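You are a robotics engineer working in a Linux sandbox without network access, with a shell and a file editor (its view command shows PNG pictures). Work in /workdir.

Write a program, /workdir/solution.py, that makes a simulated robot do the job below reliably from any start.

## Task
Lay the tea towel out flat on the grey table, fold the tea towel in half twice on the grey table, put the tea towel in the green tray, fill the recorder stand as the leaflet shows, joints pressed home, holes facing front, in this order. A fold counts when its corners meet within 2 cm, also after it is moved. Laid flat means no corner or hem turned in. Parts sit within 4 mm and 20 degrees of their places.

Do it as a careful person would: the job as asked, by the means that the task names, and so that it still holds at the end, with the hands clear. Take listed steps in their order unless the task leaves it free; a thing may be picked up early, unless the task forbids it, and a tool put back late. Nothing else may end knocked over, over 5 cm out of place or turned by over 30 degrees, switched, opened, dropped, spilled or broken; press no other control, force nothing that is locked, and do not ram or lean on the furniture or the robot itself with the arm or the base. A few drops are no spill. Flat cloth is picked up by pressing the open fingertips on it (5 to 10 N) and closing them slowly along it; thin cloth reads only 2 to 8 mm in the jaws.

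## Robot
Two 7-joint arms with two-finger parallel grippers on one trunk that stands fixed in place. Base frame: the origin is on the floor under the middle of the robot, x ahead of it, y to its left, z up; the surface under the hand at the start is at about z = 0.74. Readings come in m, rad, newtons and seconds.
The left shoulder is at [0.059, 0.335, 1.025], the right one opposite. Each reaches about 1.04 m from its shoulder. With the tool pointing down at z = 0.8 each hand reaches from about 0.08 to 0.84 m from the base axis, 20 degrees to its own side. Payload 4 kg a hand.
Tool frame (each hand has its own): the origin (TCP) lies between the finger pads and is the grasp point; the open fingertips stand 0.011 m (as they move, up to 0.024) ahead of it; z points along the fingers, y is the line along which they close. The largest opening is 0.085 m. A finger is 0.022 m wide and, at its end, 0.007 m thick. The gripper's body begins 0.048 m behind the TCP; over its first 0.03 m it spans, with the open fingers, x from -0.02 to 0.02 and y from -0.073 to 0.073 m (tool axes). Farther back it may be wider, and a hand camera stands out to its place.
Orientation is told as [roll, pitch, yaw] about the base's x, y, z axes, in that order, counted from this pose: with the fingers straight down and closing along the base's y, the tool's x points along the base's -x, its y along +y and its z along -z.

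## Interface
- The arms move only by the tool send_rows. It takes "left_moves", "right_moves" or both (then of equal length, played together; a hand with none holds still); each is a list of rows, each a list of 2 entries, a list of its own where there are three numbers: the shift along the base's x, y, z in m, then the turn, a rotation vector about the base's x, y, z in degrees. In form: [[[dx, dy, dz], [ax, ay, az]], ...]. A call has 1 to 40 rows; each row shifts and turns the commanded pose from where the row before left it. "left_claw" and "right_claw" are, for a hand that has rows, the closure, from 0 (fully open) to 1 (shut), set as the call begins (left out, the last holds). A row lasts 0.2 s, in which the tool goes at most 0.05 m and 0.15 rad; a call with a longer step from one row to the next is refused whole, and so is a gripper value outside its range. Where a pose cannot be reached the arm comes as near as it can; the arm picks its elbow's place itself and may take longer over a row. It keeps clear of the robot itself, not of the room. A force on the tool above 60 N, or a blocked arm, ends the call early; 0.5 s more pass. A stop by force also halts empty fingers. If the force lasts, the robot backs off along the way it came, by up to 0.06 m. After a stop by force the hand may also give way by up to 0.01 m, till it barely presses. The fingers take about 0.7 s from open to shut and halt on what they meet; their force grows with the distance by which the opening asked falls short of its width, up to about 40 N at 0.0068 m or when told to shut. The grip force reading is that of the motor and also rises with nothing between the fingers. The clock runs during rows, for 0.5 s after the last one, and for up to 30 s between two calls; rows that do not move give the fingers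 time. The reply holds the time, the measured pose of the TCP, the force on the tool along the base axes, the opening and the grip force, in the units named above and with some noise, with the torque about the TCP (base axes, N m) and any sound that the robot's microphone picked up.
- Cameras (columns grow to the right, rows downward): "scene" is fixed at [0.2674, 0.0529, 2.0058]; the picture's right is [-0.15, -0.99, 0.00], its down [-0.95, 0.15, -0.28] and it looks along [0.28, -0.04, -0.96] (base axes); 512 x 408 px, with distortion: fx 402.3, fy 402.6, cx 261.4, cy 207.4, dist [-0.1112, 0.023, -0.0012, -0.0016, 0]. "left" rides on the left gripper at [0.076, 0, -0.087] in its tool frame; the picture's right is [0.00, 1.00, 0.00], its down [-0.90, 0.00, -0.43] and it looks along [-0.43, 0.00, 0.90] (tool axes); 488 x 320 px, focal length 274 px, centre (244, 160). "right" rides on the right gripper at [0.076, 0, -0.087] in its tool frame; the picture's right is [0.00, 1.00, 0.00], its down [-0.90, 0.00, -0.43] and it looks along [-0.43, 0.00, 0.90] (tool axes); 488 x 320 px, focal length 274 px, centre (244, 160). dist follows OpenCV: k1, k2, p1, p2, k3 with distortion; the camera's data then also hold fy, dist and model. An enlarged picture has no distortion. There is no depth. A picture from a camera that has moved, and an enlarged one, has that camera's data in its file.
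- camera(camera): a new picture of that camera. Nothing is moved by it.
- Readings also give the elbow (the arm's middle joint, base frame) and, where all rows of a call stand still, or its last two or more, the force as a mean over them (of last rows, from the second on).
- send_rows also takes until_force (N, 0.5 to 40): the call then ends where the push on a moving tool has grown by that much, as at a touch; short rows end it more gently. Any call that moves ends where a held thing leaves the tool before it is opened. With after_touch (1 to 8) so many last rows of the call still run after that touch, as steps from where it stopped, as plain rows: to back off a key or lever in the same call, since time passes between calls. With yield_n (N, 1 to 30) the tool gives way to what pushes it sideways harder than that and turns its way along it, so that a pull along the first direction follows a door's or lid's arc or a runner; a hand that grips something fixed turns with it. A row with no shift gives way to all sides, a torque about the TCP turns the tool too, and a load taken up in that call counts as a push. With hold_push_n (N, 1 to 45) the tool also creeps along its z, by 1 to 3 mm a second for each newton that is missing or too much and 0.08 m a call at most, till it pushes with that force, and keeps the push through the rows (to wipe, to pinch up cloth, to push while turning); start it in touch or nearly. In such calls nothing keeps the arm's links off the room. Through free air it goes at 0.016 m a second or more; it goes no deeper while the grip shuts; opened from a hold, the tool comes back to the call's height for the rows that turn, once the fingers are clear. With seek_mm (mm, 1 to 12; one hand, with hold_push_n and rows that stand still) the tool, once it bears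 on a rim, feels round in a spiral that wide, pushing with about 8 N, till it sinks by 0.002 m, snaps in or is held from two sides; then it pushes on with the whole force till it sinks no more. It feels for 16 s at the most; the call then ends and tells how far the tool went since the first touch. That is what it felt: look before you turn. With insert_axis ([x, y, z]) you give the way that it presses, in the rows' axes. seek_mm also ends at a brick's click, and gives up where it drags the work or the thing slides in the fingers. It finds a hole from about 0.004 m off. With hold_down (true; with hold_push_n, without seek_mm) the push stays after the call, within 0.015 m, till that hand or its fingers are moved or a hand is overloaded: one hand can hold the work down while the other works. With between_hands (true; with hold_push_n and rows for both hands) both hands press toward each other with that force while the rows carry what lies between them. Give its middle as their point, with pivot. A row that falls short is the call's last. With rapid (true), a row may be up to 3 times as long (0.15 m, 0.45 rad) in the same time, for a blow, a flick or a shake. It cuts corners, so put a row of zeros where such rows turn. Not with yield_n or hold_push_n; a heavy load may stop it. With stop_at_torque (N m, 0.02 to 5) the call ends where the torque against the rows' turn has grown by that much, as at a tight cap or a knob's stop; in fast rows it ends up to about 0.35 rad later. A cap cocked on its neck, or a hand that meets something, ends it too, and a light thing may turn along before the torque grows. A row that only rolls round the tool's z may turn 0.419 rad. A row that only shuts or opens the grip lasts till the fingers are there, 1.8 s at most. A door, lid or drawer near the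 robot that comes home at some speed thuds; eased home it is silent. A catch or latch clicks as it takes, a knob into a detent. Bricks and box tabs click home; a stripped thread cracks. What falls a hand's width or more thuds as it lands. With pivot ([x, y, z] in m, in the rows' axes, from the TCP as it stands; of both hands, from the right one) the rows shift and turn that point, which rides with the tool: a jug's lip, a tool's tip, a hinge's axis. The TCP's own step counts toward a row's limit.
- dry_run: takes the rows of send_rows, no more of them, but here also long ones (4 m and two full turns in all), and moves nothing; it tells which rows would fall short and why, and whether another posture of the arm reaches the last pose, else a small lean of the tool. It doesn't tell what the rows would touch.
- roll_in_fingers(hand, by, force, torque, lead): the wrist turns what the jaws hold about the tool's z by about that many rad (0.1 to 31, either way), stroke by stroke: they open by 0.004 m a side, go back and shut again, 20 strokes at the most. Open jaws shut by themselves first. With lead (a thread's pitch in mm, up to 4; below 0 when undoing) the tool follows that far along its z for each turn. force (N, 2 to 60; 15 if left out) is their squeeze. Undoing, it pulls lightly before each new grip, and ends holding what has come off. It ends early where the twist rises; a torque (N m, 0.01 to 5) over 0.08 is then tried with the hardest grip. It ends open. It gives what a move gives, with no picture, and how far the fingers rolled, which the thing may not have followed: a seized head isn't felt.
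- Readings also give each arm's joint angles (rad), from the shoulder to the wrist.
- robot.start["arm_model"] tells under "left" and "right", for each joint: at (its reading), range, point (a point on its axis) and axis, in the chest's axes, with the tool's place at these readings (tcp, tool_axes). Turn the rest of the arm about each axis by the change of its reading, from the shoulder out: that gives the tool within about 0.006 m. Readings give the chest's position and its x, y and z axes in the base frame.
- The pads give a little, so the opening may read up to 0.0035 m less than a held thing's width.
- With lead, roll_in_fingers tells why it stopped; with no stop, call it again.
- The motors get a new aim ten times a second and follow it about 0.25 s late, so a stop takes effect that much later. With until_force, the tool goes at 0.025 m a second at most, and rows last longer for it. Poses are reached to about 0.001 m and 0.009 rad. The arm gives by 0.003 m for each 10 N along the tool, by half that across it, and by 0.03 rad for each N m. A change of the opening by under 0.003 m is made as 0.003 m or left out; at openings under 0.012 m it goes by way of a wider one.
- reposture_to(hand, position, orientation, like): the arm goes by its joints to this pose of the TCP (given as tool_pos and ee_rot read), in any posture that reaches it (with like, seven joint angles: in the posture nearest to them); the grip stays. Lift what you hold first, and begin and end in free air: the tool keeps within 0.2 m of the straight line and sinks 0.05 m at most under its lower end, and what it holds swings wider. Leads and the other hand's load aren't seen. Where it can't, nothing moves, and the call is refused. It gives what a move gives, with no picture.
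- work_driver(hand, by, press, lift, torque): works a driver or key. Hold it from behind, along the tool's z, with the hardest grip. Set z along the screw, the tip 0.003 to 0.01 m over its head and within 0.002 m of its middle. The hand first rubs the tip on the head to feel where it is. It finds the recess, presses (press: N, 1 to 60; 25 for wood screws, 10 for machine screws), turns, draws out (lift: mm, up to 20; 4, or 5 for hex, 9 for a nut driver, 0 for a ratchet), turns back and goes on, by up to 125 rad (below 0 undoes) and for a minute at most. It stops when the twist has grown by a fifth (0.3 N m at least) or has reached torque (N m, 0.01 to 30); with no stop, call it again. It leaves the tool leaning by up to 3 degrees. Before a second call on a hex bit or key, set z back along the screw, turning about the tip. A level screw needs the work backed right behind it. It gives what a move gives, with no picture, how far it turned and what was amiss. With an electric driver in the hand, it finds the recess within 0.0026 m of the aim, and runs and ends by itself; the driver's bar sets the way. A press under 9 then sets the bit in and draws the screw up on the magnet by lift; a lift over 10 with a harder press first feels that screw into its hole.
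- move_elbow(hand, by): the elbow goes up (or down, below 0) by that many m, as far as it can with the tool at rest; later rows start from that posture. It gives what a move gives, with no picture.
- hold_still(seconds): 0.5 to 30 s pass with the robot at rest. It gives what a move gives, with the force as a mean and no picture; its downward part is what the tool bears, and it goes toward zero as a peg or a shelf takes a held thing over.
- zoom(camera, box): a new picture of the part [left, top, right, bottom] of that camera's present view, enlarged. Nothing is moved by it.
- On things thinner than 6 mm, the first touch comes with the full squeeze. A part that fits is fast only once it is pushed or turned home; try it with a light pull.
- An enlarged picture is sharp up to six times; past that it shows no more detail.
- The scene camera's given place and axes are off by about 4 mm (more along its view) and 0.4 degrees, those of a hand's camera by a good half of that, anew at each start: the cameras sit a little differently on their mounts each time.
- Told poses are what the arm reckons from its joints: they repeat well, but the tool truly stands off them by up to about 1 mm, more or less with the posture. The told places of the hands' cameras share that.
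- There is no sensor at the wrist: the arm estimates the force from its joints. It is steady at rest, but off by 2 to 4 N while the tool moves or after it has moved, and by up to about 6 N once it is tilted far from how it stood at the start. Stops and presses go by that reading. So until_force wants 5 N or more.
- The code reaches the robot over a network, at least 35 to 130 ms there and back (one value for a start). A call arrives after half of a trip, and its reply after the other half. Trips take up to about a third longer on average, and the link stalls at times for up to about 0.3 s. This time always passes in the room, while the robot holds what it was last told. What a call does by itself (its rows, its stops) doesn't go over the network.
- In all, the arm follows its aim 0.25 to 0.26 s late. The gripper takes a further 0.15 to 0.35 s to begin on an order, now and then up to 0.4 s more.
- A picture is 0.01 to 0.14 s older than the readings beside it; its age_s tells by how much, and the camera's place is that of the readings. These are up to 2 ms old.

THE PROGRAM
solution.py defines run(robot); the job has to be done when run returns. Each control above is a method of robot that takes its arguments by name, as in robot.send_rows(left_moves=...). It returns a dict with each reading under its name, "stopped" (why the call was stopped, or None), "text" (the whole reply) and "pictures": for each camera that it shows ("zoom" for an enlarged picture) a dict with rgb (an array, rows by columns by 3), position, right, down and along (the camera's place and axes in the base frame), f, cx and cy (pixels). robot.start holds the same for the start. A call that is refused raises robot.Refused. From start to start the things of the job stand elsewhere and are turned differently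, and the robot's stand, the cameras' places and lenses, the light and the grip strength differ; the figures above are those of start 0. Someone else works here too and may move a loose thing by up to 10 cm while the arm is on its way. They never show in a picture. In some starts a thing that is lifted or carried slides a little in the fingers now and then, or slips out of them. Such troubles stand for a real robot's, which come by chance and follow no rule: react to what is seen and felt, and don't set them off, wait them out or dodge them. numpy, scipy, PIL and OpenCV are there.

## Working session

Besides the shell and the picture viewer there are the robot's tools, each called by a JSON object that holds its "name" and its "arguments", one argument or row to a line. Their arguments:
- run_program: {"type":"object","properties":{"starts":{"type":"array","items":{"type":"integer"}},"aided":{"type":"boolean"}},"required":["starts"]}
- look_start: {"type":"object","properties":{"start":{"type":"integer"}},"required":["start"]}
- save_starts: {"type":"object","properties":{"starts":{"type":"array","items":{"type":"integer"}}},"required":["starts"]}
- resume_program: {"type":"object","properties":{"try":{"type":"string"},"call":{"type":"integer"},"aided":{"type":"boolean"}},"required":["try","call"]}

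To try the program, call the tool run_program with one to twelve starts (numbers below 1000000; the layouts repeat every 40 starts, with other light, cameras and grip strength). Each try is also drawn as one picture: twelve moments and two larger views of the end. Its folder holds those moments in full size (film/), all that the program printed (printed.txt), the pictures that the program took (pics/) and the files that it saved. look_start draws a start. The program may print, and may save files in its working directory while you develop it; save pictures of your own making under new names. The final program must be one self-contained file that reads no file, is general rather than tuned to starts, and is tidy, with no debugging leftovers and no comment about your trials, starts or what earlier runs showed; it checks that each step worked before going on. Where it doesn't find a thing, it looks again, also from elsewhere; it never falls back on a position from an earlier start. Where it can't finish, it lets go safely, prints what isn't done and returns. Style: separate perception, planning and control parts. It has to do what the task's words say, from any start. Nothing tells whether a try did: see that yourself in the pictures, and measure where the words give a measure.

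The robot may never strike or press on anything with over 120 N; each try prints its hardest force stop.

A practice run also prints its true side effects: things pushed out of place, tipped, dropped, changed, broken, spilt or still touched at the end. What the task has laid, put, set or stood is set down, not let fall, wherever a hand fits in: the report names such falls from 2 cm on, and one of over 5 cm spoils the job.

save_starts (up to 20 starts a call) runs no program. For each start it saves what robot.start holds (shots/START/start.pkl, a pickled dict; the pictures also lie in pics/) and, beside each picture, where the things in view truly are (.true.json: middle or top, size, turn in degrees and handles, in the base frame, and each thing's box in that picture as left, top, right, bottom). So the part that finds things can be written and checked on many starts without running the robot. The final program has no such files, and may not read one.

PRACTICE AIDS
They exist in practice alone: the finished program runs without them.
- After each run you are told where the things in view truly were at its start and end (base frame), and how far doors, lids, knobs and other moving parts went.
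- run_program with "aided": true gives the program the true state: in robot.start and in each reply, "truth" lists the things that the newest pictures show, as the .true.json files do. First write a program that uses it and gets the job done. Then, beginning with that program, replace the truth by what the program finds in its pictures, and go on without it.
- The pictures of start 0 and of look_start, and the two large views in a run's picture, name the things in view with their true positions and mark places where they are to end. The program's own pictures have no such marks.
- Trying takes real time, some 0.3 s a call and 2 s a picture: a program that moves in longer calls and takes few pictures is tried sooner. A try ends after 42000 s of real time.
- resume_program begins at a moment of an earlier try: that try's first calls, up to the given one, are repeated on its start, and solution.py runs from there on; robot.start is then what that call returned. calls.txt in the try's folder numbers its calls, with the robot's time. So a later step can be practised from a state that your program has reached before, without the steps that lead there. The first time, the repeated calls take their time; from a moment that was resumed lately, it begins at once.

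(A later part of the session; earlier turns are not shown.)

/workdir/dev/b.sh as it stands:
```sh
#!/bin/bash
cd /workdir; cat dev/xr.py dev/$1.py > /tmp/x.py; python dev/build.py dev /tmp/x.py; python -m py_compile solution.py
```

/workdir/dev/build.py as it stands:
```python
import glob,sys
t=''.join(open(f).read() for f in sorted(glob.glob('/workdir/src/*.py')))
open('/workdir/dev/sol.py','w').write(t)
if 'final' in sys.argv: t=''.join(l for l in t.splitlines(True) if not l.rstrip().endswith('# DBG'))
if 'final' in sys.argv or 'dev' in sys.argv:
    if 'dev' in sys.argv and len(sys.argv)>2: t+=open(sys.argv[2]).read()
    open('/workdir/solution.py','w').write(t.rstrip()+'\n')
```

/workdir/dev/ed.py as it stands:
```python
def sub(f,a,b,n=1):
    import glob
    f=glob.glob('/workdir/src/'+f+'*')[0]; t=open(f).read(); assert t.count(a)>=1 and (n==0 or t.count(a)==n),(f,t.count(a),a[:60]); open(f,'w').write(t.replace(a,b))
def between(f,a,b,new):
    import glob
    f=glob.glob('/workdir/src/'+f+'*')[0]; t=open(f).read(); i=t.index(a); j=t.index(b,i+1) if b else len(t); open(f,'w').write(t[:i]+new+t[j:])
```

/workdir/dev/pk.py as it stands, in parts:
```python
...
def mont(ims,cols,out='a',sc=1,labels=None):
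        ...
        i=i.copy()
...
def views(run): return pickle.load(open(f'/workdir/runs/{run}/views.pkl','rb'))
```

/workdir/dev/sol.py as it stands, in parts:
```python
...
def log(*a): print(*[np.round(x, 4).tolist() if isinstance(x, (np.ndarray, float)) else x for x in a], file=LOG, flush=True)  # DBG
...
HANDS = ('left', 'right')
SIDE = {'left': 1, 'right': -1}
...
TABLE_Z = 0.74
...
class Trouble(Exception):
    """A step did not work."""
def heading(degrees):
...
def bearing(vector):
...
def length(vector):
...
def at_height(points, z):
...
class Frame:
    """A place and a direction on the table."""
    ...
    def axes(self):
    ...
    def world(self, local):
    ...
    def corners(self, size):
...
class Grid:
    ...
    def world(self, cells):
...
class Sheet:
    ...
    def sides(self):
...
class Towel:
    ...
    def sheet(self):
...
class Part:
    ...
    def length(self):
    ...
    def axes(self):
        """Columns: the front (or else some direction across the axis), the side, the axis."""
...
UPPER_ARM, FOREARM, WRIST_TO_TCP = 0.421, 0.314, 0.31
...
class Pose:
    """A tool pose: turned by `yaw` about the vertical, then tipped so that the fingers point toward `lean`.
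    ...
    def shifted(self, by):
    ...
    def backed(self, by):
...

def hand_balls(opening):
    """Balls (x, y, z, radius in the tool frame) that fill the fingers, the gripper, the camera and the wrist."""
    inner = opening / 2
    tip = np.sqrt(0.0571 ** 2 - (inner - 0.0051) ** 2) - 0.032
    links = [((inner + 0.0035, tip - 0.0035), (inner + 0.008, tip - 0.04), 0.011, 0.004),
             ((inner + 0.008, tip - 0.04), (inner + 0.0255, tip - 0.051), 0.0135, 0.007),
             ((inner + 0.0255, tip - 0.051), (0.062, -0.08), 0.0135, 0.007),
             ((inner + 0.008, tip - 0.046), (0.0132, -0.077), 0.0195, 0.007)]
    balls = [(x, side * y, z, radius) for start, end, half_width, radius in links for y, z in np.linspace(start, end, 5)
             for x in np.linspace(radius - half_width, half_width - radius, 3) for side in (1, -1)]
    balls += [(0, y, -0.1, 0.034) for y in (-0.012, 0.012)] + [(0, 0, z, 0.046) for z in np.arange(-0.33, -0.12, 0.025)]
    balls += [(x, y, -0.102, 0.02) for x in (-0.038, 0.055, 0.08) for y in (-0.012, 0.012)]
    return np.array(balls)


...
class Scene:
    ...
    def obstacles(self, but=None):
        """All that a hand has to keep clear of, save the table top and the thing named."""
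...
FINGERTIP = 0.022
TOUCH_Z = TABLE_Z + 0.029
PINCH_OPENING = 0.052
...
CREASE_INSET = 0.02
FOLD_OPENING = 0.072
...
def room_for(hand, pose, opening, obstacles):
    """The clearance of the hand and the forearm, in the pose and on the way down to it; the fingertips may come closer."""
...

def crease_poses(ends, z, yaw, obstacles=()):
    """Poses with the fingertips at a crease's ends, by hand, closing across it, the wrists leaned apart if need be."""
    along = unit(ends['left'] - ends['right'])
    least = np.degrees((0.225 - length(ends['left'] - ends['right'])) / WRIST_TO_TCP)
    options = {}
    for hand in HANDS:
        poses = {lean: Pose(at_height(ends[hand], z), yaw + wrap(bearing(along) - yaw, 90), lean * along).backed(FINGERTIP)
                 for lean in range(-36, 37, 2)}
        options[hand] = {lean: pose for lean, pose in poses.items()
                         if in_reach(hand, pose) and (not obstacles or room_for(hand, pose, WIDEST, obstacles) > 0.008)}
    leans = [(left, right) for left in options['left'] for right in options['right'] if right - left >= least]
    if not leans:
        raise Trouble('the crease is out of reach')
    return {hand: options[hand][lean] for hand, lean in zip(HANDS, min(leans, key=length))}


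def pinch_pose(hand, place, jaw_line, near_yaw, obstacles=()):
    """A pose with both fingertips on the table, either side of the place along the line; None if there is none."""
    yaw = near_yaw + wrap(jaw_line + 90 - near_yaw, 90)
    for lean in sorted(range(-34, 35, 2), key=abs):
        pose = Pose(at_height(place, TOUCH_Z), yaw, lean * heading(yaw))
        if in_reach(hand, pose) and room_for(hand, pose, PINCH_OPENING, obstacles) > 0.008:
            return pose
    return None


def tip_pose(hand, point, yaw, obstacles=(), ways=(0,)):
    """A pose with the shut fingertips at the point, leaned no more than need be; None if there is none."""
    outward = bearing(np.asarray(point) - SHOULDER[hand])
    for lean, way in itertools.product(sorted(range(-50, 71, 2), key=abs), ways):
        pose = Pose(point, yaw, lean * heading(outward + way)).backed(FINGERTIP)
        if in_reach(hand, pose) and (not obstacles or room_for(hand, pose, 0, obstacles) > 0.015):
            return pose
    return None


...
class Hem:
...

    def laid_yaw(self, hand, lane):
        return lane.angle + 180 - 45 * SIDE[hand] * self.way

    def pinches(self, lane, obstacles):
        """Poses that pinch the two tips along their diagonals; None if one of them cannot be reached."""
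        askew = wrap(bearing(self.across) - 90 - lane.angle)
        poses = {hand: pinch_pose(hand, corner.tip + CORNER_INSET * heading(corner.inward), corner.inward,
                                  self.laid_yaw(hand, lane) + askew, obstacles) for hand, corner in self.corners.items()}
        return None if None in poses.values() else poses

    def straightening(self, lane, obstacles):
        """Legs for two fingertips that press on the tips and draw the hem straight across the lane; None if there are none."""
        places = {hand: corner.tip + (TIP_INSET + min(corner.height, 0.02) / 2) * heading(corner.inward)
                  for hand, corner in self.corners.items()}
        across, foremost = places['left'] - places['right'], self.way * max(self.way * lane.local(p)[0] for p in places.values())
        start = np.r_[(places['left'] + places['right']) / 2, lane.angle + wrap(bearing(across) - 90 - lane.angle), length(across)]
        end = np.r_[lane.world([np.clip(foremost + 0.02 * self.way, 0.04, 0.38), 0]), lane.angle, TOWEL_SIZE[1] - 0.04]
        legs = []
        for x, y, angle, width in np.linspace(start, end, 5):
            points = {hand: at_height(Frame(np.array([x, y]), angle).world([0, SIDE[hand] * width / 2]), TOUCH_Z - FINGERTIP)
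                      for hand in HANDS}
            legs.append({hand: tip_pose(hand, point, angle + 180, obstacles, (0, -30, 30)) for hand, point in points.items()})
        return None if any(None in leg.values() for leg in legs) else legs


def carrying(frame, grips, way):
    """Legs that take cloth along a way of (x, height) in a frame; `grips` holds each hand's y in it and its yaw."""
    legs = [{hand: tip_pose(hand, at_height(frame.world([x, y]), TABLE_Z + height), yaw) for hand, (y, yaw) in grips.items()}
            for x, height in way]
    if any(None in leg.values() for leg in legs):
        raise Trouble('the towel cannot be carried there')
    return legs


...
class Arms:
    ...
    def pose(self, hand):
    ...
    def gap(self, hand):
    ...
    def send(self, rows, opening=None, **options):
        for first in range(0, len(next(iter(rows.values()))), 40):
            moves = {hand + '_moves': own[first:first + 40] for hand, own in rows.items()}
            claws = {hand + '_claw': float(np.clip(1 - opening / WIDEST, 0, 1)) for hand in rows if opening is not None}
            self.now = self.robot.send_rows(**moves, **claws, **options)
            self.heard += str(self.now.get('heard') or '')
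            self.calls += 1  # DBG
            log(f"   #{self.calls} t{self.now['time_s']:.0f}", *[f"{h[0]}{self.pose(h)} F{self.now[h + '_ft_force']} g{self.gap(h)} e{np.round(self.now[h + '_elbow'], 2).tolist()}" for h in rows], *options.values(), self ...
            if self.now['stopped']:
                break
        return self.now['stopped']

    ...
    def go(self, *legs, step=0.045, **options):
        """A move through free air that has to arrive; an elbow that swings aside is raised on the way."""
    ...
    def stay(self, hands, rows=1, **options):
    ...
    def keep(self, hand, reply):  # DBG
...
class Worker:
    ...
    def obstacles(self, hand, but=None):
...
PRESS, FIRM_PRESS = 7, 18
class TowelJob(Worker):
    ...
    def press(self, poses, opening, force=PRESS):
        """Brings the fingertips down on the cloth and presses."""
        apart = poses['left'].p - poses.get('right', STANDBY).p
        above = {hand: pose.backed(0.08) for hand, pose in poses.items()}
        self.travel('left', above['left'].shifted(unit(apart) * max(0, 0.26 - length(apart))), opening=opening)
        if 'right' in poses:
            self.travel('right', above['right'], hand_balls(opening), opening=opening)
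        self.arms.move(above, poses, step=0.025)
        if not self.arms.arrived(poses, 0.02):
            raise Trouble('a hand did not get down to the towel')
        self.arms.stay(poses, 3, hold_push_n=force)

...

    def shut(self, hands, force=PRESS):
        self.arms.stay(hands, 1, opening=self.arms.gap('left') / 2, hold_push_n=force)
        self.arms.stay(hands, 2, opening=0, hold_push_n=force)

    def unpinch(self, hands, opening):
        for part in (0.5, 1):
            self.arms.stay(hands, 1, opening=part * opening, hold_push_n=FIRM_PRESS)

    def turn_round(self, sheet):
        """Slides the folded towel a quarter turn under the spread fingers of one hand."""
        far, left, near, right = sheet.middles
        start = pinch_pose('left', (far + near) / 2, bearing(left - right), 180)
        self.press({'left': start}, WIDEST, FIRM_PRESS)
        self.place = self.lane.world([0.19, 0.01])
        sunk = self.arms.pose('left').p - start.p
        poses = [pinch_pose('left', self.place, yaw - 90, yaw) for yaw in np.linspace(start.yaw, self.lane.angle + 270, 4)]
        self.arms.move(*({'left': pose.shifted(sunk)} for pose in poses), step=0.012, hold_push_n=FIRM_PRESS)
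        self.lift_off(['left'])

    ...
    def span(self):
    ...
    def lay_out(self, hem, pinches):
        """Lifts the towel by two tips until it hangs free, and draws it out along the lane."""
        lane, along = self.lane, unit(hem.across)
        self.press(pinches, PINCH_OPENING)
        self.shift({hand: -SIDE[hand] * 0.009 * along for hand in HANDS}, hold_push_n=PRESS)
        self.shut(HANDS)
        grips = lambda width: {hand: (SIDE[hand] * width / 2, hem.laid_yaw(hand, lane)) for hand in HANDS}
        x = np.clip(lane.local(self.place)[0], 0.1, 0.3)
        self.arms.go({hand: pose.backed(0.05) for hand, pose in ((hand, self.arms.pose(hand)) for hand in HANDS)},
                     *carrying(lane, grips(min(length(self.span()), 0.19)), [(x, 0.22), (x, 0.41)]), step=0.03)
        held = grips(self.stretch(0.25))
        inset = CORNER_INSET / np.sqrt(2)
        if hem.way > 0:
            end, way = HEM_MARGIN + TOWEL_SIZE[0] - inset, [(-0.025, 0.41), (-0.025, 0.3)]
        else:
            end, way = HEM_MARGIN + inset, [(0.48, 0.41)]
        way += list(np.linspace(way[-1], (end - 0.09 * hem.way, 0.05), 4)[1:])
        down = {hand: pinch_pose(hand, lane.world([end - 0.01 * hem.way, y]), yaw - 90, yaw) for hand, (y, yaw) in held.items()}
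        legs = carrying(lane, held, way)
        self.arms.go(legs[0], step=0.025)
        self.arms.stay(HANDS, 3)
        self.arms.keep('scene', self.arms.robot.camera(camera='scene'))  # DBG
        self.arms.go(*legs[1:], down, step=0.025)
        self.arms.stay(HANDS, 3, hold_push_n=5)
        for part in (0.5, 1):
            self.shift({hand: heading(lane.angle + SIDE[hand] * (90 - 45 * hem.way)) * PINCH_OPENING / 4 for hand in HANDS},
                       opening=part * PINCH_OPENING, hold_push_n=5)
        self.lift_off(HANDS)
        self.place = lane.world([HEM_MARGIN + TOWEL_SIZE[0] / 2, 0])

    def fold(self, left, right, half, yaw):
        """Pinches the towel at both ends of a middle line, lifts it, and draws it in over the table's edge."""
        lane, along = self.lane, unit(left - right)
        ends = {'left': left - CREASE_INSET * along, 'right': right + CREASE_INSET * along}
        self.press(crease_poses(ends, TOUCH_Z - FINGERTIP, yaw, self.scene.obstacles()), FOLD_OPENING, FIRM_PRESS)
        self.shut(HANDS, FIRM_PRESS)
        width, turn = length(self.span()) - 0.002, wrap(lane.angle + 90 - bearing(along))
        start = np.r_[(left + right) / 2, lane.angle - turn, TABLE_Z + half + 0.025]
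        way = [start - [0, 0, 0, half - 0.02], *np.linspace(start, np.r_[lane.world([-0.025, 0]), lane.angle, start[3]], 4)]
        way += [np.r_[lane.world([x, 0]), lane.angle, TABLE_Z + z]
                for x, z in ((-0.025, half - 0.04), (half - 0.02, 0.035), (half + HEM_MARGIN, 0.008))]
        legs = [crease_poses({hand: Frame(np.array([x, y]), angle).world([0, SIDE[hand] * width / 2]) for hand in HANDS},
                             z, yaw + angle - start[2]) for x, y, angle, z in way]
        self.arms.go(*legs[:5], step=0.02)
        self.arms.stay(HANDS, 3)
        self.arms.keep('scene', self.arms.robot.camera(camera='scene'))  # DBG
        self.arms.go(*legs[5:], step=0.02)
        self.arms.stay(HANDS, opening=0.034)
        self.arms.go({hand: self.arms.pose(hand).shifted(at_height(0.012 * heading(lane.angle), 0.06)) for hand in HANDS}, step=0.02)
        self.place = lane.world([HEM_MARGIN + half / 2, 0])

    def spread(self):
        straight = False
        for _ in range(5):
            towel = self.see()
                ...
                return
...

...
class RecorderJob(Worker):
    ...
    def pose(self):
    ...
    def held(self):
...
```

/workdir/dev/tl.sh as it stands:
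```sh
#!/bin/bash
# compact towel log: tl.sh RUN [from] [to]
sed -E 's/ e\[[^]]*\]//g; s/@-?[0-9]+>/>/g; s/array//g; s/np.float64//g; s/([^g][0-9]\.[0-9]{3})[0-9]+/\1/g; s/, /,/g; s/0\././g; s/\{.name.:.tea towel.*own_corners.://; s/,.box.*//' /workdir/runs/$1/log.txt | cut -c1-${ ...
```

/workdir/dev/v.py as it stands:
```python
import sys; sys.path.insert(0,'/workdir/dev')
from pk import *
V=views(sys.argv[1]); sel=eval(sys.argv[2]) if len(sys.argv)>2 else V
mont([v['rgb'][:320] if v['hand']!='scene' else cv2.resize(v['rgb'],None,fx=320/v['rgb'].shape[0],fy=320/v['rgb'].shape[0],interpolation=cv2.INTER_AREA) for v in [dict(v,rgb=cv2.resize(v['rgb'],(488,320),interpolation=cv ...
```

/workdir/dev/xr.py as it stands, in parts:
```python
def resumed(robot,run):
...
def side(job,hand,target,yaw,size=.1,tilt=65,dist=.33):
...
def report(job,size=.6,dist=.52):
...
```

View /workdir/view/a.png

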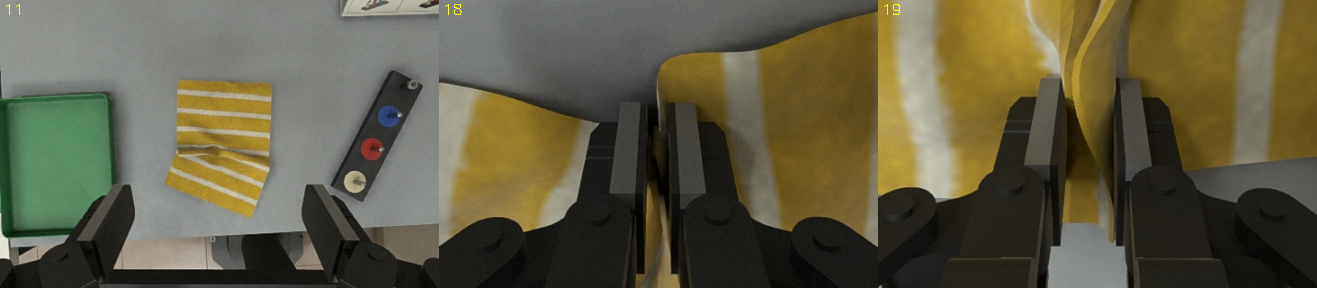

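```bash
cd /workdir
python - <<'E'
import sys; sys.path.insert(0,'/workdir/dev')
from ed import *
sub('50','''def hand_balls(opening):''','''def finger_reach(opening):
    """How far the fingertips stand ahead of the TCP."""
    return np.sqrt(0.0571 ** 2 - (opening / 2 - 0.0051) ** 2) - 0.032


def hand_balls(opening):''')
sub('50','''    inner = opening / 2
    tip = np.sqrt(0.0571 ** 2 - (inner - 0.0051) ** 2) - 0.032
''','''    inner, tip = opening / 2, finger_reach(opening)
''')
between('80','    def turn_round','    def straighten','')
sub('80','''        apart = poses['left'].p''','''        poses = {hand: pose.backed(finger_reach(opening) - finger_reach(0)) for hand, pose in poses.items()}
        apart = poses['left'].p''')
sub('60','def tip_pose(hand, point, yaw, obstacles=(), ways=(0,)):','def tip_pose(hand, point, yaw, obstacles=(), ways=(0,), tilt=0.0):')
sub('60','Pose(point, yaw, lean * heading(outward + way))','Pose(point, yaw, tilt + lean * heading(outward + way))')
sub('60','''def carrying(frame''','''def bar_leg(frame, height, width, yaw):
    """Poses that hold a crease along the frame's y, the wrists leaned apart if it is short."""
    tilt = max(0.0, np.degrees((0.225 - width) / WRIST_TO_TCP / 2)) * frame.axes[1]
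    leg = {hand: tip_pose(hand, at_height(frame.world([0, SIDE[hand] * width / 2]), TABLE_Z + height), frame.angle + yaw,
                          tilt=-SIDE[hand] * tilt) for hand in HANDS}
    if None in leg.values():
        raise Trouble('the towel cannot be carried there')
    return leg


def laying_way(hang):
    """Pairs of (way still to go, height) on which hanging cloth grazes the table first and then stays taut."""
    arc = [((hang + 0.015) * (1 - np.sin(angle)), hang * np.cos(angle) - 0.004) for angle in np.radians([18, 36, 54, 72])]
    return [(hang + 0.085, hang + 0.015), (hang + 0.015, hang - 0.004), *arc, (0, 0.008)]


def folding(crease, end, way, hang, width):
    """Legs that lift the towel by a crease and lay it down, moving `way` along the x of the crease's frame at the end."""
    lay = [(end.world([-way * to_go, 0]), height) for to_go, height in laying_way(hang)]
    top = hang + 0.045
    stations = [(*crease.origin, crease.angle, 0.05),
                *np.linspace((*crease.origin, crease.angle, top), (*lay[0][0], end.angle, top), 5),
                *((*place, end.angle, height) for place, height in lay)]
    return [bar_leg(Frame(np.array([x, y]), angle), height, width, 90) for x, y, angle, height in stations]


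def carrying(frame''')
between('80','    def fold(self','    def spread','''    def fold(self, sheet, end, way):
        """Pinches the towel at both ends of its middle line, lifts it so that the halves hang together, and lays it down."""
        _, left, _, right = sheet.middles
        crease = Frame((left + right) / 2, bearing(left - right) - 90)
        ends = {'left': left - CREASE_INSET * crease.axes[1], 'right': right + CREASE_INSET * crease.axes[1]}
        half = sheet.sides[1::2].mean() / 2
        self.press(crease_poses(ends, TOUCH_Z - FINGERTIP, 90, self.scene.obstacles()), FOLD_OPENING, FIRM_PRESS)
        self.shut(HANDS, FIRM_PRESS)
        legs = folding(crease, end, way, half - FOLD_OPENING / 2, length(self.span()) - 0.001)
        self.arms.go(*legs[:7], step=0.02)
        self.arms.stay(HANDS, 3)
        self.spy()  # DBG
        self.arms.go(*legs[7:], step=0.015)
        self.arms.stay(HANDS, opening=0.045)
        self.arms.go({hand: self.arms.pose(hand).shifted(at_height(0.015 * way * end.axes[0], 0.06)) for hand in HANDS}, step=0.02)
        self.place = end.world([way * (0.02 - half / 2), 0])

    def spy(self):  # DBG
        arms = self.arms; r = arms.robot; c = r.camera(camera='scene')['pictures']['scene']; arms.calls += 1  # DBG
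        d = (arms.pose('left').p + arms.pose('right' if arms.gap('right') < .02 else 'left').p) / 2; d[2] = (d[2] + .74) / 2; h = d[2] - .66; d = d - c['position']  # DBG
        u, v = np.array([c['cx'], c['cy']]) + c['f'] * np.array([d @ c['right'], d @ c['down']]) / (d @ c['along']); h *= c['f'] / (d @ c['along']); H, W = c['rgb'].shape[:2]  # DBG
        with contextlib.suppress(Exception): arms.keep('scene', r.zoom(camera='scene', box=[int(np.clip(a, 0, m)) for a, m in zip((u - 1.3 * h, v - h, u + 1.3 * h, v + h), (W, H, W, H))]))  # DBG

''')
E
cat > dev/x4.py <<'E'
def test(robot):
    arms,job=resumed(robot,'036_start36'); spy(job); L=job.lane; job.place=L.world([.23,0])
    job.fold(report(job),Frame(L.world([.18,-.115]),L.angle+90),-1)
    job.fold(report(job),Frame(L.world([.27,-.02]),L.angle),1)
    s=report(job,.3,.45)
    side(job,'left',at_height(s.corners.mean(0),.745),320,.2,60,.4)
E
dev/b.sh x4; cat > dev/t11.py <<'E'
import sys; sys.path.insert(0,'/workdir/dev')
from sol import *
for o,a in (((.266,.167),3),((.44,.19),0),((.23,.25),6),((.33,-.06),0)):
    L=Frame(np.array(o),a)
    for legs in (folding(Frame(L.world([.23,0]),a),Frame(L.world([.18,-.115]),a+90),-1,.16,.25),folding(Frame(L.world([.18,-.03]),a),Frame(L.world([.27,-.02]),a),1,.11,.155)):
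        print([(int(length(l['left'].lean)),int(length(l['right'].lean)),round(length(l['left'].backed(.31).p-l['right'].backed(.31).p),2)) for l in legs])
E
python dev/t11.py
```

```text
[(0, 0, 0.25), (0, 0, 0.25), (0, 0, 0.25), (0, 7, 0.25), (0, 18, 0.23), (0, 25, 0.19), (0, 25, 0.19), (0, 16, 0.2), (0, 10, 0.21), (0, 2, 0.24), (0, 0, 0.25), (0, 0, 0.25), (0, 0, 0.25)]
[(6, 6, 0.23), (6, 6, 0.23), (6, 6, 0.23), (6, 6, 0.23), (6, 6, 0.23), (6, 6, 0.23), (6, 6, 0.23), (6, 6, 0.23), (6, 6, 0.23), (6, 6, 0.23), (6, 6, 0.23), (6, 6, 0.23), (6, 6, 0.23)]
[(0, 5, 0.27), (0, 11, 0.29), (0, 20, 0.3), (0, 29, 0.28), (0, 40, 0.25), (0, 50, 0.22), (0, 48, 0.22), (0, 38, 0.18), (0, 32, 0.16), (0, 25, 0.16), (0, 22, 0.16), (0, 18, 0.17), (0, 16, 0.18)]
[(6, 6, 0.23), (6, 6, 0.23), (6, 6, 0.23), (6, 6, 0.23), (6, 6, 0.23), (6, 6, 0.23), (6, 6, 0.23), (6, 6, 0.23), (6, 6, 0.23), (6, 9, 0.24), (6, 12, 0.26), (6, 14, 0.27), (6, 14, 0.27)]
[(0, 0, 0.25), (0, 0, 0.25), (0, 5, 0.26), (0, 16, 0.27), (0, 26, 0.25), (0, 36, 0.21), (0, 36, 0.21), (4, 24, 0.17), (2, 18, 0.18), (0, 10, 0.21), (0, 5, 0.23), (0, 2, 0.24), (0, 0, 0.25)]
[(6, 6, 0.23), (6, 6, 0.23), (6, 6, 0.23), (6, 6, 0.23), (6, 6, 0.23), (6, 6, 0.23), (7, 6, 0.23), (6, 6, 0.23), (6, 6, 0.23), (6, 6, 0.23), (6, 6, 0.23), (6, 6, 0.23), (6, 6, 0.23)]
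[(0, 0, 0.25), (0, 0, 0.25), (0, 0, 0.25), (0, 0, 0.25), (0, 0, 0.25), (0, 7, 0.21), (0, 5, 0.22), (0, 0, 0.25), (0, 0, 0.25), (0, 0, 0.25), (0, 0, 0.25), (0, 0, 0.25), (0, 0, 0.25)]
[(6, 6, 0.23), (6, 6, 0.23), (6, 6, 0.23), (6, 6, 0.23), (6, 6, 0.23), (6, 6, 0.23), (6, 6, 0.23), (6, 6, 0.23), (6, 6, 0.23), (6, 6, 0.23), (6, 6, 0.23), (6, 6, 0.23), (6, 6, 0.23)]
```

{"name": "resume_program", "arguments": {
  "try": "runs/038_start36",
  "call": 75,
  "aided": true
}}

```text
start 36: the program ran to its end; ended at 270 s after 46 calls; force stops 0; side effects: none; picture: runs/044_start36/film.png
truly, at the start (base frame, m): tea towel middle [0.486, 0.074, 0.757], its own corners [[0.389, 0.022, 0.755], [0.453, 0.073, 0.741], [0.649, 0.028, 0.761], [0.46, 0.207, 0.741]], 30% lying open; grey table top [0.593, 0.044, 0.74], turned -87.0 degrees; towel tray top [0.472, 0.345, 0.744], turned -96.0 degrees; recorder stand middle [0.474, -0.141, 0.765], turned -117.0 degrees; cleaning rod middle [0.668, -0.444, 0.855], turned -98.0 degrees; cream foot joint middle [0.485, -0.354, 0.781], turned -98.0 degrees; red foot joint middle [0.431, -0.485, 0.754], turned 161.0 degrees; blue foot joint middle [0.422, -0.345, 0.781], turned -98.0 degrees; cream middle joint middle [0.538, -0.431, 0.835], turned -98.0 degrees; cream head joint middle [0.612, -0.373, 0.811], turned -98.0 degrees; red middle joint middle [0.602, -0.44, 0.835], turned -98.0 degrees; red head joint middle [0.548, -0.364, 0.811], turned -98.0 degrees; blue middle joint middle [0.675, -0.382, 0.835], turned -98.0 degrees; blue head joint middle [0.475, -0.422, 0.811], turned -98.0 degrees; drying board middle [0.543, -0.397, 0.759], turned -98.0 degrees; green tray middle [0.472, 0.345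, 0.755], turned -96.0 degrees
truly, at the end (base frame, m): tea towel middle [0.492, 0.144, 0.746], its own corners [[0.399, 0.23, 0.741], [0.41, 0.201, 0.741], [0.424, 0.212, 0.741], [0.431, 0.243, 0.741]], 26% lying open; grey table top [0.593, 0.044, 0.74], turned -87.0 degrees; towel tray top [0.413, 0.511, 0.744], turned -87.0 degrees; recorder stand middle [0.474, -0.141, 0.765], turned -117.0 degrees; cleaning rod middle [0.668, -0.444, 0.855], turned -98.0 degrees; cream foot joint middle [0.485, -0.354, 0.781], turned -98.0 degrees; red foot joint middle [0.431, -0.485, 0.754], turned 161.0 degrees; blue foot joint middle [0.422, -0.345, 0.781], turned -98.0 degrees; cream middle joint middle [0.538, -0.431, 0.835], turned -98.0 degrees; cream head joint middle [0.612, -0.373, 0.811], turned -98.0 degrees; red middle joint middle [0.602, -0.44, 0.835], turned -98.0 degrees; red head joint middle [0.548, -0.364, 0.811], turned -98.0 degrees; blue middle joint middle [0.675, -0.382, 0.835], turned -98.0 degrees; blue head joint middle [0.475, -0.422, 0.811], turned -98.0 degrees; green tray middle [0.413, 0.511, 0.755], turned -87.0 degrees; drying board middle [0.543, -0.397, 0.759], turned -98.0 degrees
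```

```bash
cd /workdir; dev/tl.sh 044_start36 | grep -v SEE | sed -E 's/ F\[[^]]*\]//g'; python dev/v.py 044_start36 'V[1:]' 5 .75
```

```text
   #1 t151 r<[.420,-.370,1.099] y180 l0> g.0525  
   #2 t153 l<[.465,.174,1.151] y180 l26> g.0853  
sheet [.288,.390,.292,.382] .006 true 03 12 01 23 02 13 [391,384,290,288,489,478]
   #4 t159 l<[.508,.322,.839] y94 l0> g.0725  
   #5 t164 r<[.529,.063,.840] y95 l0> g.0725  
   #6 t165 l<[.510,.311,.760] y94 l0> g.0725 r<[.529,.062,.759] y95 l0> g.0725  
   #7 t167 l<[.510,.311,.756] y94 l0> g.0735 r<[.532,.064,.755] y95 l1> g.0747 18  
   #8 t173 l<[.514,.312,.764] y95 l1> g.0372 r<[.533,.065,.756] y95 l1> g.0435 18  
   #9 t178 l<[.512,.311,.765] y95 l1> g.0032 r<[.534,.065,.765] y95 l1> g.0035 18  
   #12 t185 l<[.314,.293,.924] y183 l1> g.0032 r<[.552,.294,.915] y183 l24> g.0035  
   #13 t186 l<[.318,.292,.934] y183 l0> g.0032 r<[.558,.299,.933] y183 l24> g.0035  
   #14 t187 l<[.318,.293,.933] y183 l0> g.0032 r<[.558,.299,.932] y183 l24> g.0035  
   #17 t193 l<[.329,.051,.770] y183 l0> g.0032 r<[.576,.064,.772] y183 l1> g.0035  
   #18 t196 l<[.33,.051,.77] y183 l0> g.0447 r<[.576,.063,.773] y183 l1> g.0452  
   #19 t198 l<[.330,.036,.830] y183 l0> g.0447 r<[.576,.049,.829] y183 l0> g.0452  
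   #20 t202 r<[.419,-.369,1.100] y180 l0> g.0452  
   #21 t206 l<[.417,.134,1.150] y180 l25> g.0848  
sheet [.174,.297,.180,.291] .006 true 03 12 01 23 02 13 [10,4,295,290,299,286]
   #23 t212 l<[.458,.318,.838] y88 l10> g.072  
   #24 t218 r<[.448,.034,.839] y88 l8> g.0725  
   #25 t220 l<[.454,.186,.760] y88 l10> g.072 r<[.45,.045,.760] y88 l8> g.0725  
   #26 t222 l<[.455,.186,.758] y88 l10> g.0735 r<[.453,.048,.757] y88 l8> g.074 18  
   #27 t227 l<[.459,.185,.766] y88 l10> g.038 r<[.454,.049,.763] y88 l8> g.0395 18  
   #28 t233 l<[.457,.185,.767] y88 l10> g.0045 r<[.456,.049,.767] y88 l9> g.0055 18  
   #31 t238 l<[.334,.215,.878] y93 l9> g.004 r<[.339,.076,.873] y93 l8> g.0047  
   #32 t239 l<[.338,.212,.888] y93 l9> g.004 r<[.345,.079,.889] y93 l9> g.0047  
   #33 t240 l<[.338,.212,.888] y93 l9> g.004 r<[.344,.079,.888] y93 l9> g.0047  
   #36 t244 l<[.534,.224,.77] y93 l9> g.004 r<[.541,.091,.772] y93 l9> g.0047  
   #37 t247 l<[.534,.224,.769] y93 l9> g.0455 r<[.541,.091,.773] y93 l9> g.0447  
   #38 t248 l<[.549,.225,.829] y93 l9> g.0455 r<[.556,.091,.829] y93 l9> g.0447  
   #39 t254 r<[.419,-.370,1.100] y180 l0> g.0447  
   #40 t259 l<[.453,.154,1.080] y180 l26> g.0853  
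sheet [.190,.155,.185,.144] .011 true 03 12 01 23 02 13 [34,17,31,31,30,46]
   #42 t263 l<[.385,.300,1.081] y270 l30> g.0853  
   elbow left .792 .396 .010 dev .003 2.1
   elbow left .391 .0 .064 dev .001 2.0
   #45 t270 l<[.362,.349,.916] y300 l35> g.0853  
(480, 1830, 3)
```

View /workdir/view/a.png

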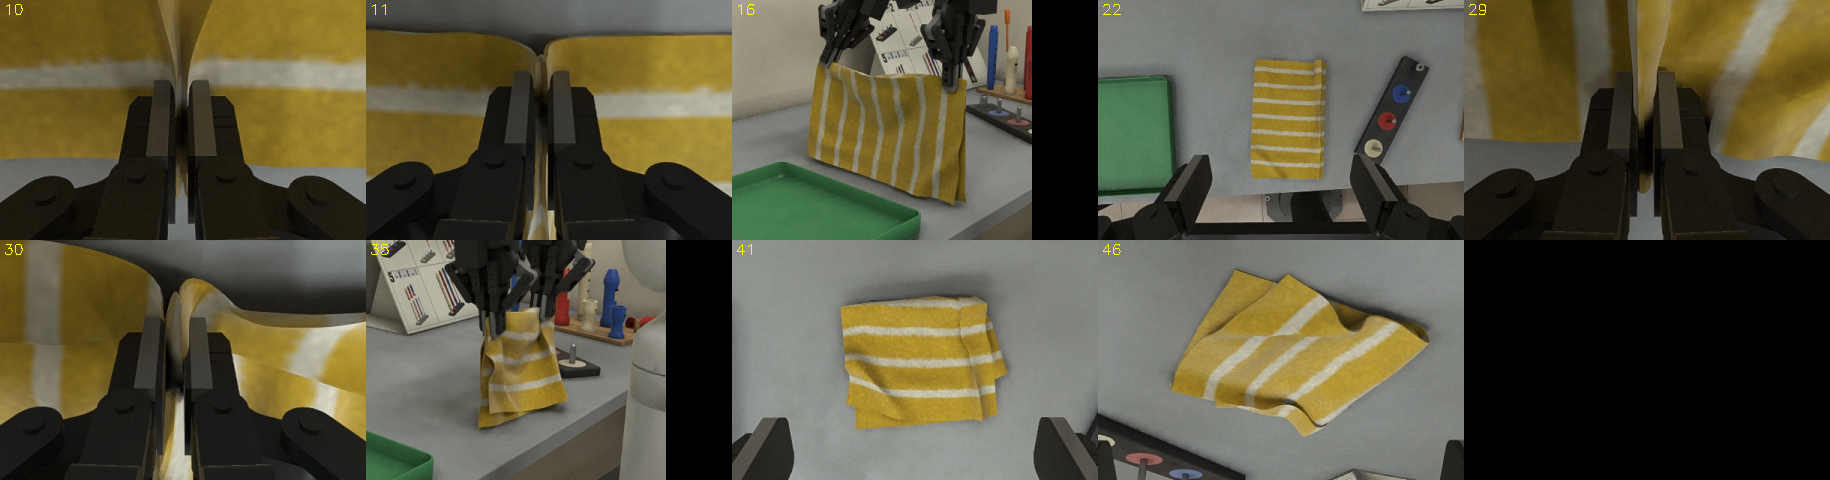

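```bash
cd /workdir && python - <<'E'
import sys; sys.path.insert(0,'/workdir/dev')
from pk import *
V={v['call']:v for v in views('044_start36')}
for c in V: print(c,V[c]['truth'].get('tea towel',{}).get('own_corners'))
mont([cv2.resize(V[22]['rgb'][60:260,160:360],None,fx=2.4,fy=2.4,interpolation=cv2.INTER_CUBIC),cv2.resize(V[35]['rgb'],(600,480)),cv2.resize(V[41]['rgb'][40:280,110:390],None,fx=2,fy=2,interpolation=cv2.INTER_CUBIC)],3)
E
```

```text
3 [[0.311, 0.319, 0.741], [0.339, 0.03, 0.743], [0.723, 0.054, 0.741], [0.702, 0.342, 0.741]]
10 [[0.349, 0.327, 0.741], [0.373, 0.034, 0.743], [0.699, 0.056, 0.741], [0.67, 0.344, 0.741]]
11 [[0.349, 0.327, 0.741], [0.373, 0.034, 0.743], [0.699, 0.056, 0.741], [0.67, 0.344, 0.741]]
16 [[0.296, 0.276, 0.745], [0.584, 0.306, 0.747], [0.589, 0.325, 0.751], [0.301, 0.299, 0.746]]
22 [[0.304, 0.207, 0.741], [0.599, 0.195, 0.741], [0.603, 0.196, 0.742], [0.313, 0.211, 0.744]]
29 [[0.344, 0.211, 0.741], [0.572, 0.187, 0.741], [0.576, 0.188, 0.742], [0.375, 0.216, 0.742]]
30 [[0.344, 0.211, 0.741], [0.572, 0.187, 0.741], [0.576, 0.188, 0.742], [0.375, 0.216, 0.742]]
35 [[0.336, 0.236, 0.744], [0.337, 0.212, 0.745], [0.342, 0.217, 0.748], [0.314, 0.244, 0.771]]
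41 [[0.399, 0.23, 0.741], [0.41, 0.201, 0.741], [0.424, 0.212, 0.741], [0.431, 0.243, 0.741]]
46 [[0.399, 0.23, 0.741], [0.41, 0.201, 0.741], [0.424, 0.212, 0.741], [0.431, 0.243, 0.741]]
(480, 1800, 3)
```

View /workdir/view/a.png

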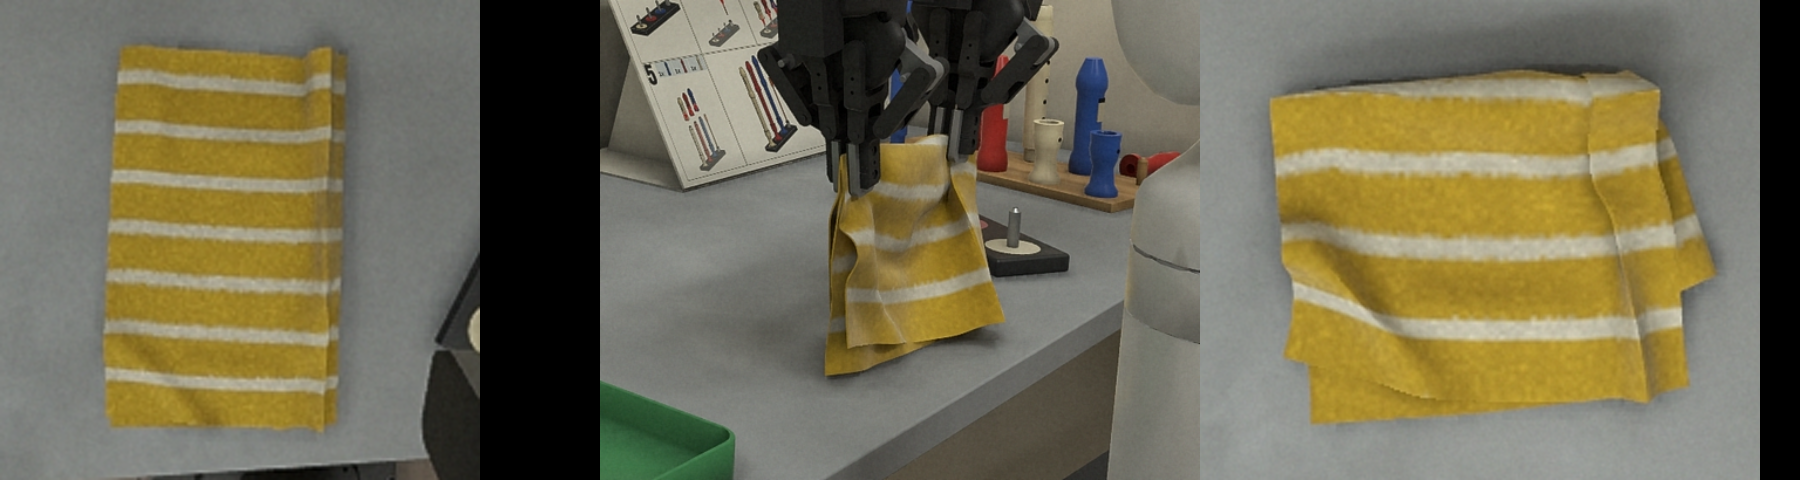

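```bash
cd /workdir && python - <<'E'
import sys; sys.path.insert(0,'/workdir/dev')
from ed import *
sub('70','''            if self.now['stopped']:
                break''','''            if getattr(self, 'watch', 0): log('      C', *[(np.array(t['own_corners']) * 1000 - [0, 0, 740]).round().astype(int).tolist() + [t['top_z']] for t in self.now.get('truth') or [] if t['name'] == 'tea towel'])  # DBG
            if self.now['stopped']:
                break''')
between('80','    def shut(self','    def unpinch','''    def shut(self, hands, force=PRESS):
        for opening in np.arange(self.arms.gap('left') - 0.011, 0.013, -0.011):
            self.arms.stay(hands, 2, opening=opening, hold_push_n=force)
        self.arms.stay(hands, 2, opening=0, hold_push_n=force)

''')
between('60','def crease_poses','def pinch_pose','')
sub('60',"room_for(hand, pose, PINCH_OPENING, obstacles) > 0.008:","room_for(hand, pose, PINCH_OPENING, obstacles) > 0.008:")
between('60','def bar_leg','def laying_way','')
sub('60',', ways=(0,), tilt=0.0):',', ways=(0,)):')
sub('60','tilt + lean *','lean *')
sub('60','def folding(crease, end, way, hang, width):','def folding(crease, end, way, hang, grips):')
sub('60',"[bar_leg(Frame(np.array([x, y]), angle), height, width, 90) for","[carrying(Frame(np.array([x, y]), angle), grips, [(0, height)])[0] for")
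sub('60',"TABLE_Z + height), yaw) for hand, (y, yaw)","TABLE_Z + height), frame.angle + yaw)\n             for hand, (y, yaw)")
sub('60',"each hand's y in it and its yaw","each hand's y and yaw in it")
sub('60','''    def laid_yaw(self, hand, lane):
        return lane.angle + 180''','''    def laid_yaw(self, hand):
        return 180''')
sub('60',"self.laid_yaw(hand, lane) + askew","lane.angle + self.laid_yaw(hand) + askew")
sub('80',"hem.laid_yaw(hand, lane)","hem.laid_yaw(hand)")
sub('80',"yaw - 90, yaw) for hand, (y, yaw) in held.items()}","lane.angle + yaw - 90, lane.angle + yaw)\n                for hand, (y, yaw) in held.items()}")
sub('80','def fold(self, sheet, end, way):','def fold(self, sheet, end, way, yaws, opening, force):')
between('80',"        ends = {'left': left - CREASE","        self.arms.go(*legs[:7]",'''        width, half = length(left - right) - 2 * CREASE_INSET, sheet.sides[1::2].mean() / 2
        self.press({hand: pinch_pose(hand, crease.world([0, SIDE[hand] * width / 2]), crease.angle, yaw, self.scene.obstacles())
                    for hand, yaw in yaws.items()}, opening, force)
        self.shut(HANDS, force)
        grips = {hand: (SIDE[hand] * length(self.span()) / 2, yaw) for hand, yaw in yaws.items()}
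        legs = folding(crease, end, way, half - opening / 2 + 0.005, grips)
''')
sub('80',"self.arms.stay(HANDS, opening=0.045)","self.arms.stay(HANDS, opening=opening - 0.015)")
E
cat > dev/x4.py <<'E'
def test(robot):
    arms,job=resumed(robot,'036_start36'); L=job.lane; job.place=L.world([.23,0])
    job.fold(report(job),Frame(L.world([.18,-.115]),L.angle+90),-1,{'left':90,'right':90},.052,7)
    s=report(job); log('RESUME AT',arms.calls); spy(job); arms.watch=1
    job.fold(s,Frame(L.world([.27,-.02]),L.angle),1,{'left':270,'right':90},.068,16); arms.watch=0
    s=report(job,.3,.45)
E
dev/b.sh x4
```

```text
(no output)
```

{"name": "resume_program", "arguments": {
  "try": "runs/038_start36",
  "call": 75,
  "aided": true
}}

```text
start 36: the program ran to its end; ended at 254 s after 45 calls; force stops 0; side effects: none; picture: runs/045_start36/film.png
truly, at the start (base frame, m): tea towel middle [0.486, 0.074, 0.757], its own corners [[0.389, 0.022, 0.755], [0.453, 0.073, 0.741], [0.649, 0.028, 0.761], [0.46, 0.207, 0.741]], 30% lying open; grey table top [0.593, 0.044, 0.74], turned -87.0 degrees; towel tray top [0.472, 0.345, 0.744], turned -96.0 degrees; recorder stand middle [0.474, -0.141, 0.765], turned -117.0 degrees; cleaning rod middle [0.668, -0.444, 0.855], turned -98.0 degrees; cream foot joint middle [0.485, -0.354, 0.781], turned -98.0 degrees; red foot joint middle [0.431, -0.485, 0.754], turned 161.0 degrees; blue foot joint middle [0.422, -0.345, 0.781], turned -98.0 degrees; cream middle joint middle [0.538, -0.431, 0.835], turned -98.0 degrees; cream head joint middle [0.612, -0.373, 0.811], turned -98.0 degrees; red middle joint middle [0.602, -0.44, 0.835], turned -98.0 degrees; red head joint middle [0.548, -0.364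, 0.811], turned -98.0 degrees; blue middle joint middle [0.675, -0.382, 0.835], turned -98.0 degrees; blue head joint middle [0.475, -0.422, 0.811], turned -98.0 degrees; drying board middle [0.543, -0.397, 0.759], turned -98.0 degrees; green tray middle [0.472, 0.345, 0.755], turned -96.0 degrees
truly, at the end (base frame, m): tea towel middle [0.489, 0.148, 0.747], its own corners [[0.394, 0.213, 0.743], [0.419, 0.234, 0.742], [0.44, 0.246, 0.744], [0.403, 0.229, 0.742]], 25% lying open; grey table top [0.593, 0.044, 0.74], turned -87.0 degrees; towel tray top [0.413, 0.511, 0.744], turned -87.0 degrees; recorder stand middle [0.474, -0.141, 0.765], turned -117.0 degrees; cleaning rod middle [0.668, -0.444, 0.855], turned -98.0 degrees; cream foot joint middle [0.485, -0.354, 0.781], turned -98.0 degrees; red foot joint middle [0.431, -0.485, 0.754], turned 161.0 degrees; blue foot joint middle [0.422, -0.345, 0.781], turned -98.0 degrees; cream middle joint middle [0.538, -0.431, 0.835], turned -98.0 degrees; cream head joint middle [0.612, -0.373, 0.811], turned -98.0 degrees; red middle joint middle [0.602, -0.44, 0.835], turned -98.0 degrees; red head joint middle [0.548, -0.364, 0.811], turned -98.0 degrees; blue middle joint middle [0.675, -0.382, 0.835], turned -98.0 degrees; blue head joint middle [0.475, -0.422, 0.811], turned -98.0 degrees; drying board middle [0.543, -0.397, 0.759], turned -98.0 degrees
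```

```bash
cd /workdir; dev/tl.sh 045_start36 | grep -v SEE | sed -E 's/ F\[[^]]*\]//g' | sed -n '/sheet \[.1/,$p'; python dev/v.py 045_start36 'V[2:]' 5 .78
```

```text
sheet [.192,.301,.187,.293] .010 true 03 12 01 23 02 13 [14,8,295,292,303,284]
RESUME AT 22
   #23 t209 l<[.440,.309,.841] y273 l0> g.0685  
      C [[292,203,1],[587,222,1],[595,225,1],[303,212,3],.771]
   #24 t214 r<[.453,.049,.841] y93 l0> g.0675  
      C [[292,203,1],[587,222,1],[595,225,1],[303,212,3],.771]
   #25 t217 l<[.446,.198,.760] y273 l0> g.0685 r<[.453,.049,.761] y93 l0> g.0675  
      C [[292,203,1],[587,222,1],[595,225,1],[303,212,3],.771]
   #26 t218 l<[.446,.198,.758] y273 l0> g.0695 r<[.454,.050,.758] y93 l0> g.0688 16  
      C [[292,203,1],[587,222,1],[595,225,1],[303,212,3],.771]
   #27 t219 l<[.447,.198,.761] y273 l0> g.0595 r<[.455,.052,.760] y93 l1> g.06 16  
      C [[299,205,1],[584,223,1],[592,227,1],[310,214,3],.77]
   #28 t221 l<[.447,.197,.763] y273 l0> g.0473 r<[.455,.053,.763] y93 l0> g.048 16  
      C [[304,205,1],[578,223,1],[586,227,1],[315,214,3],.77]
   #29 t222 l<[.448,.197,.765] y273 l0> g.036 r<[.454,.053,.764] y93 l0> g.0367 16  
      C [[310,206,1],[572,223,1],[580,227,1],[321,215,3],.77]
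   #30 t224 l<[.447,.198,.766] y273 l0> g.0248 r<[.455,.053,.765] y93 l1> g.0255 16  
      C [[316,206,1],[565,223,1],[573,227,1],[328,216,3],.77]
   #31 t225 l<[.446,.198,.766] y273 l0> g.0127 r<[.454,.053,.766] y93 l1> g.016 16  
      C [[322,207,1],[560,222,1],[568,226,1],[333,217,3],.771]
   #32 t228 l<[.448,.197,.766] y273 l1> g.004 r<[.455,.052,.766] y93 l1> g.0053 16  
      C [[322,206,1],[559,221,1],[566,225,2],[334,215,3],.771]
   #35 t232 l<[.326,.219,.890] y273 l0> g.004 r<[.335,.071,.886] y93 l1> g.0035  
      C [[331,216,1],[322,231,7],[331,239,11],[301,228,11],.893]
   #36 t233 l<[.329,.219,.896] y273 l0> g.004 r<[.336,.073,.896] y93 l0> g.0035  
      C [[332,213,1],[337,232,13],[344,239,18],[318,227,16],.899]
   #37 t234 l<[.329,.219,.896] y273 l0> g.004 r<[.336,.073,.895] y93 l0> g.0035  
      C [[332,212,1],[327,231,13],[337,238,17],[312,228,16],.899]
   #40 t239 l<[.533,.228,.770] y273 l0> g.004 r<[.541,.086,.773] y93 l0> g.0035  
      C [[405,221,3],[425,239,2],[443,249,4],[417,238,3],.777]
   #41 t242 l<[.533,.229,.769] y273 l0> g.0527 r<[.541,.086,.774] y93 l0> g.0527  
      C [[394,213,3],[419,234,2],[440,246,4],[403,229,2],.778]
   #42 t243 l<[.548,.230,.829] y273 l0> g.0527 r<[.556,.085,.829] y93 l0> g.0527  
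      C [[394,213,3],[419,234,2],[440,246,4],[403,229,2],.779]
   #43 t249 r<[.419,-.370,1.100] y180 l0> g.0527  
   #44 t254 l<[.452,.154,1.081] y180 l25> g.0853  
sheet [.196,.143,.197,.127] .011 true 03 12 01 23 02 13 [18,24,32,40,56,16]
(250, 1905, 3)
```

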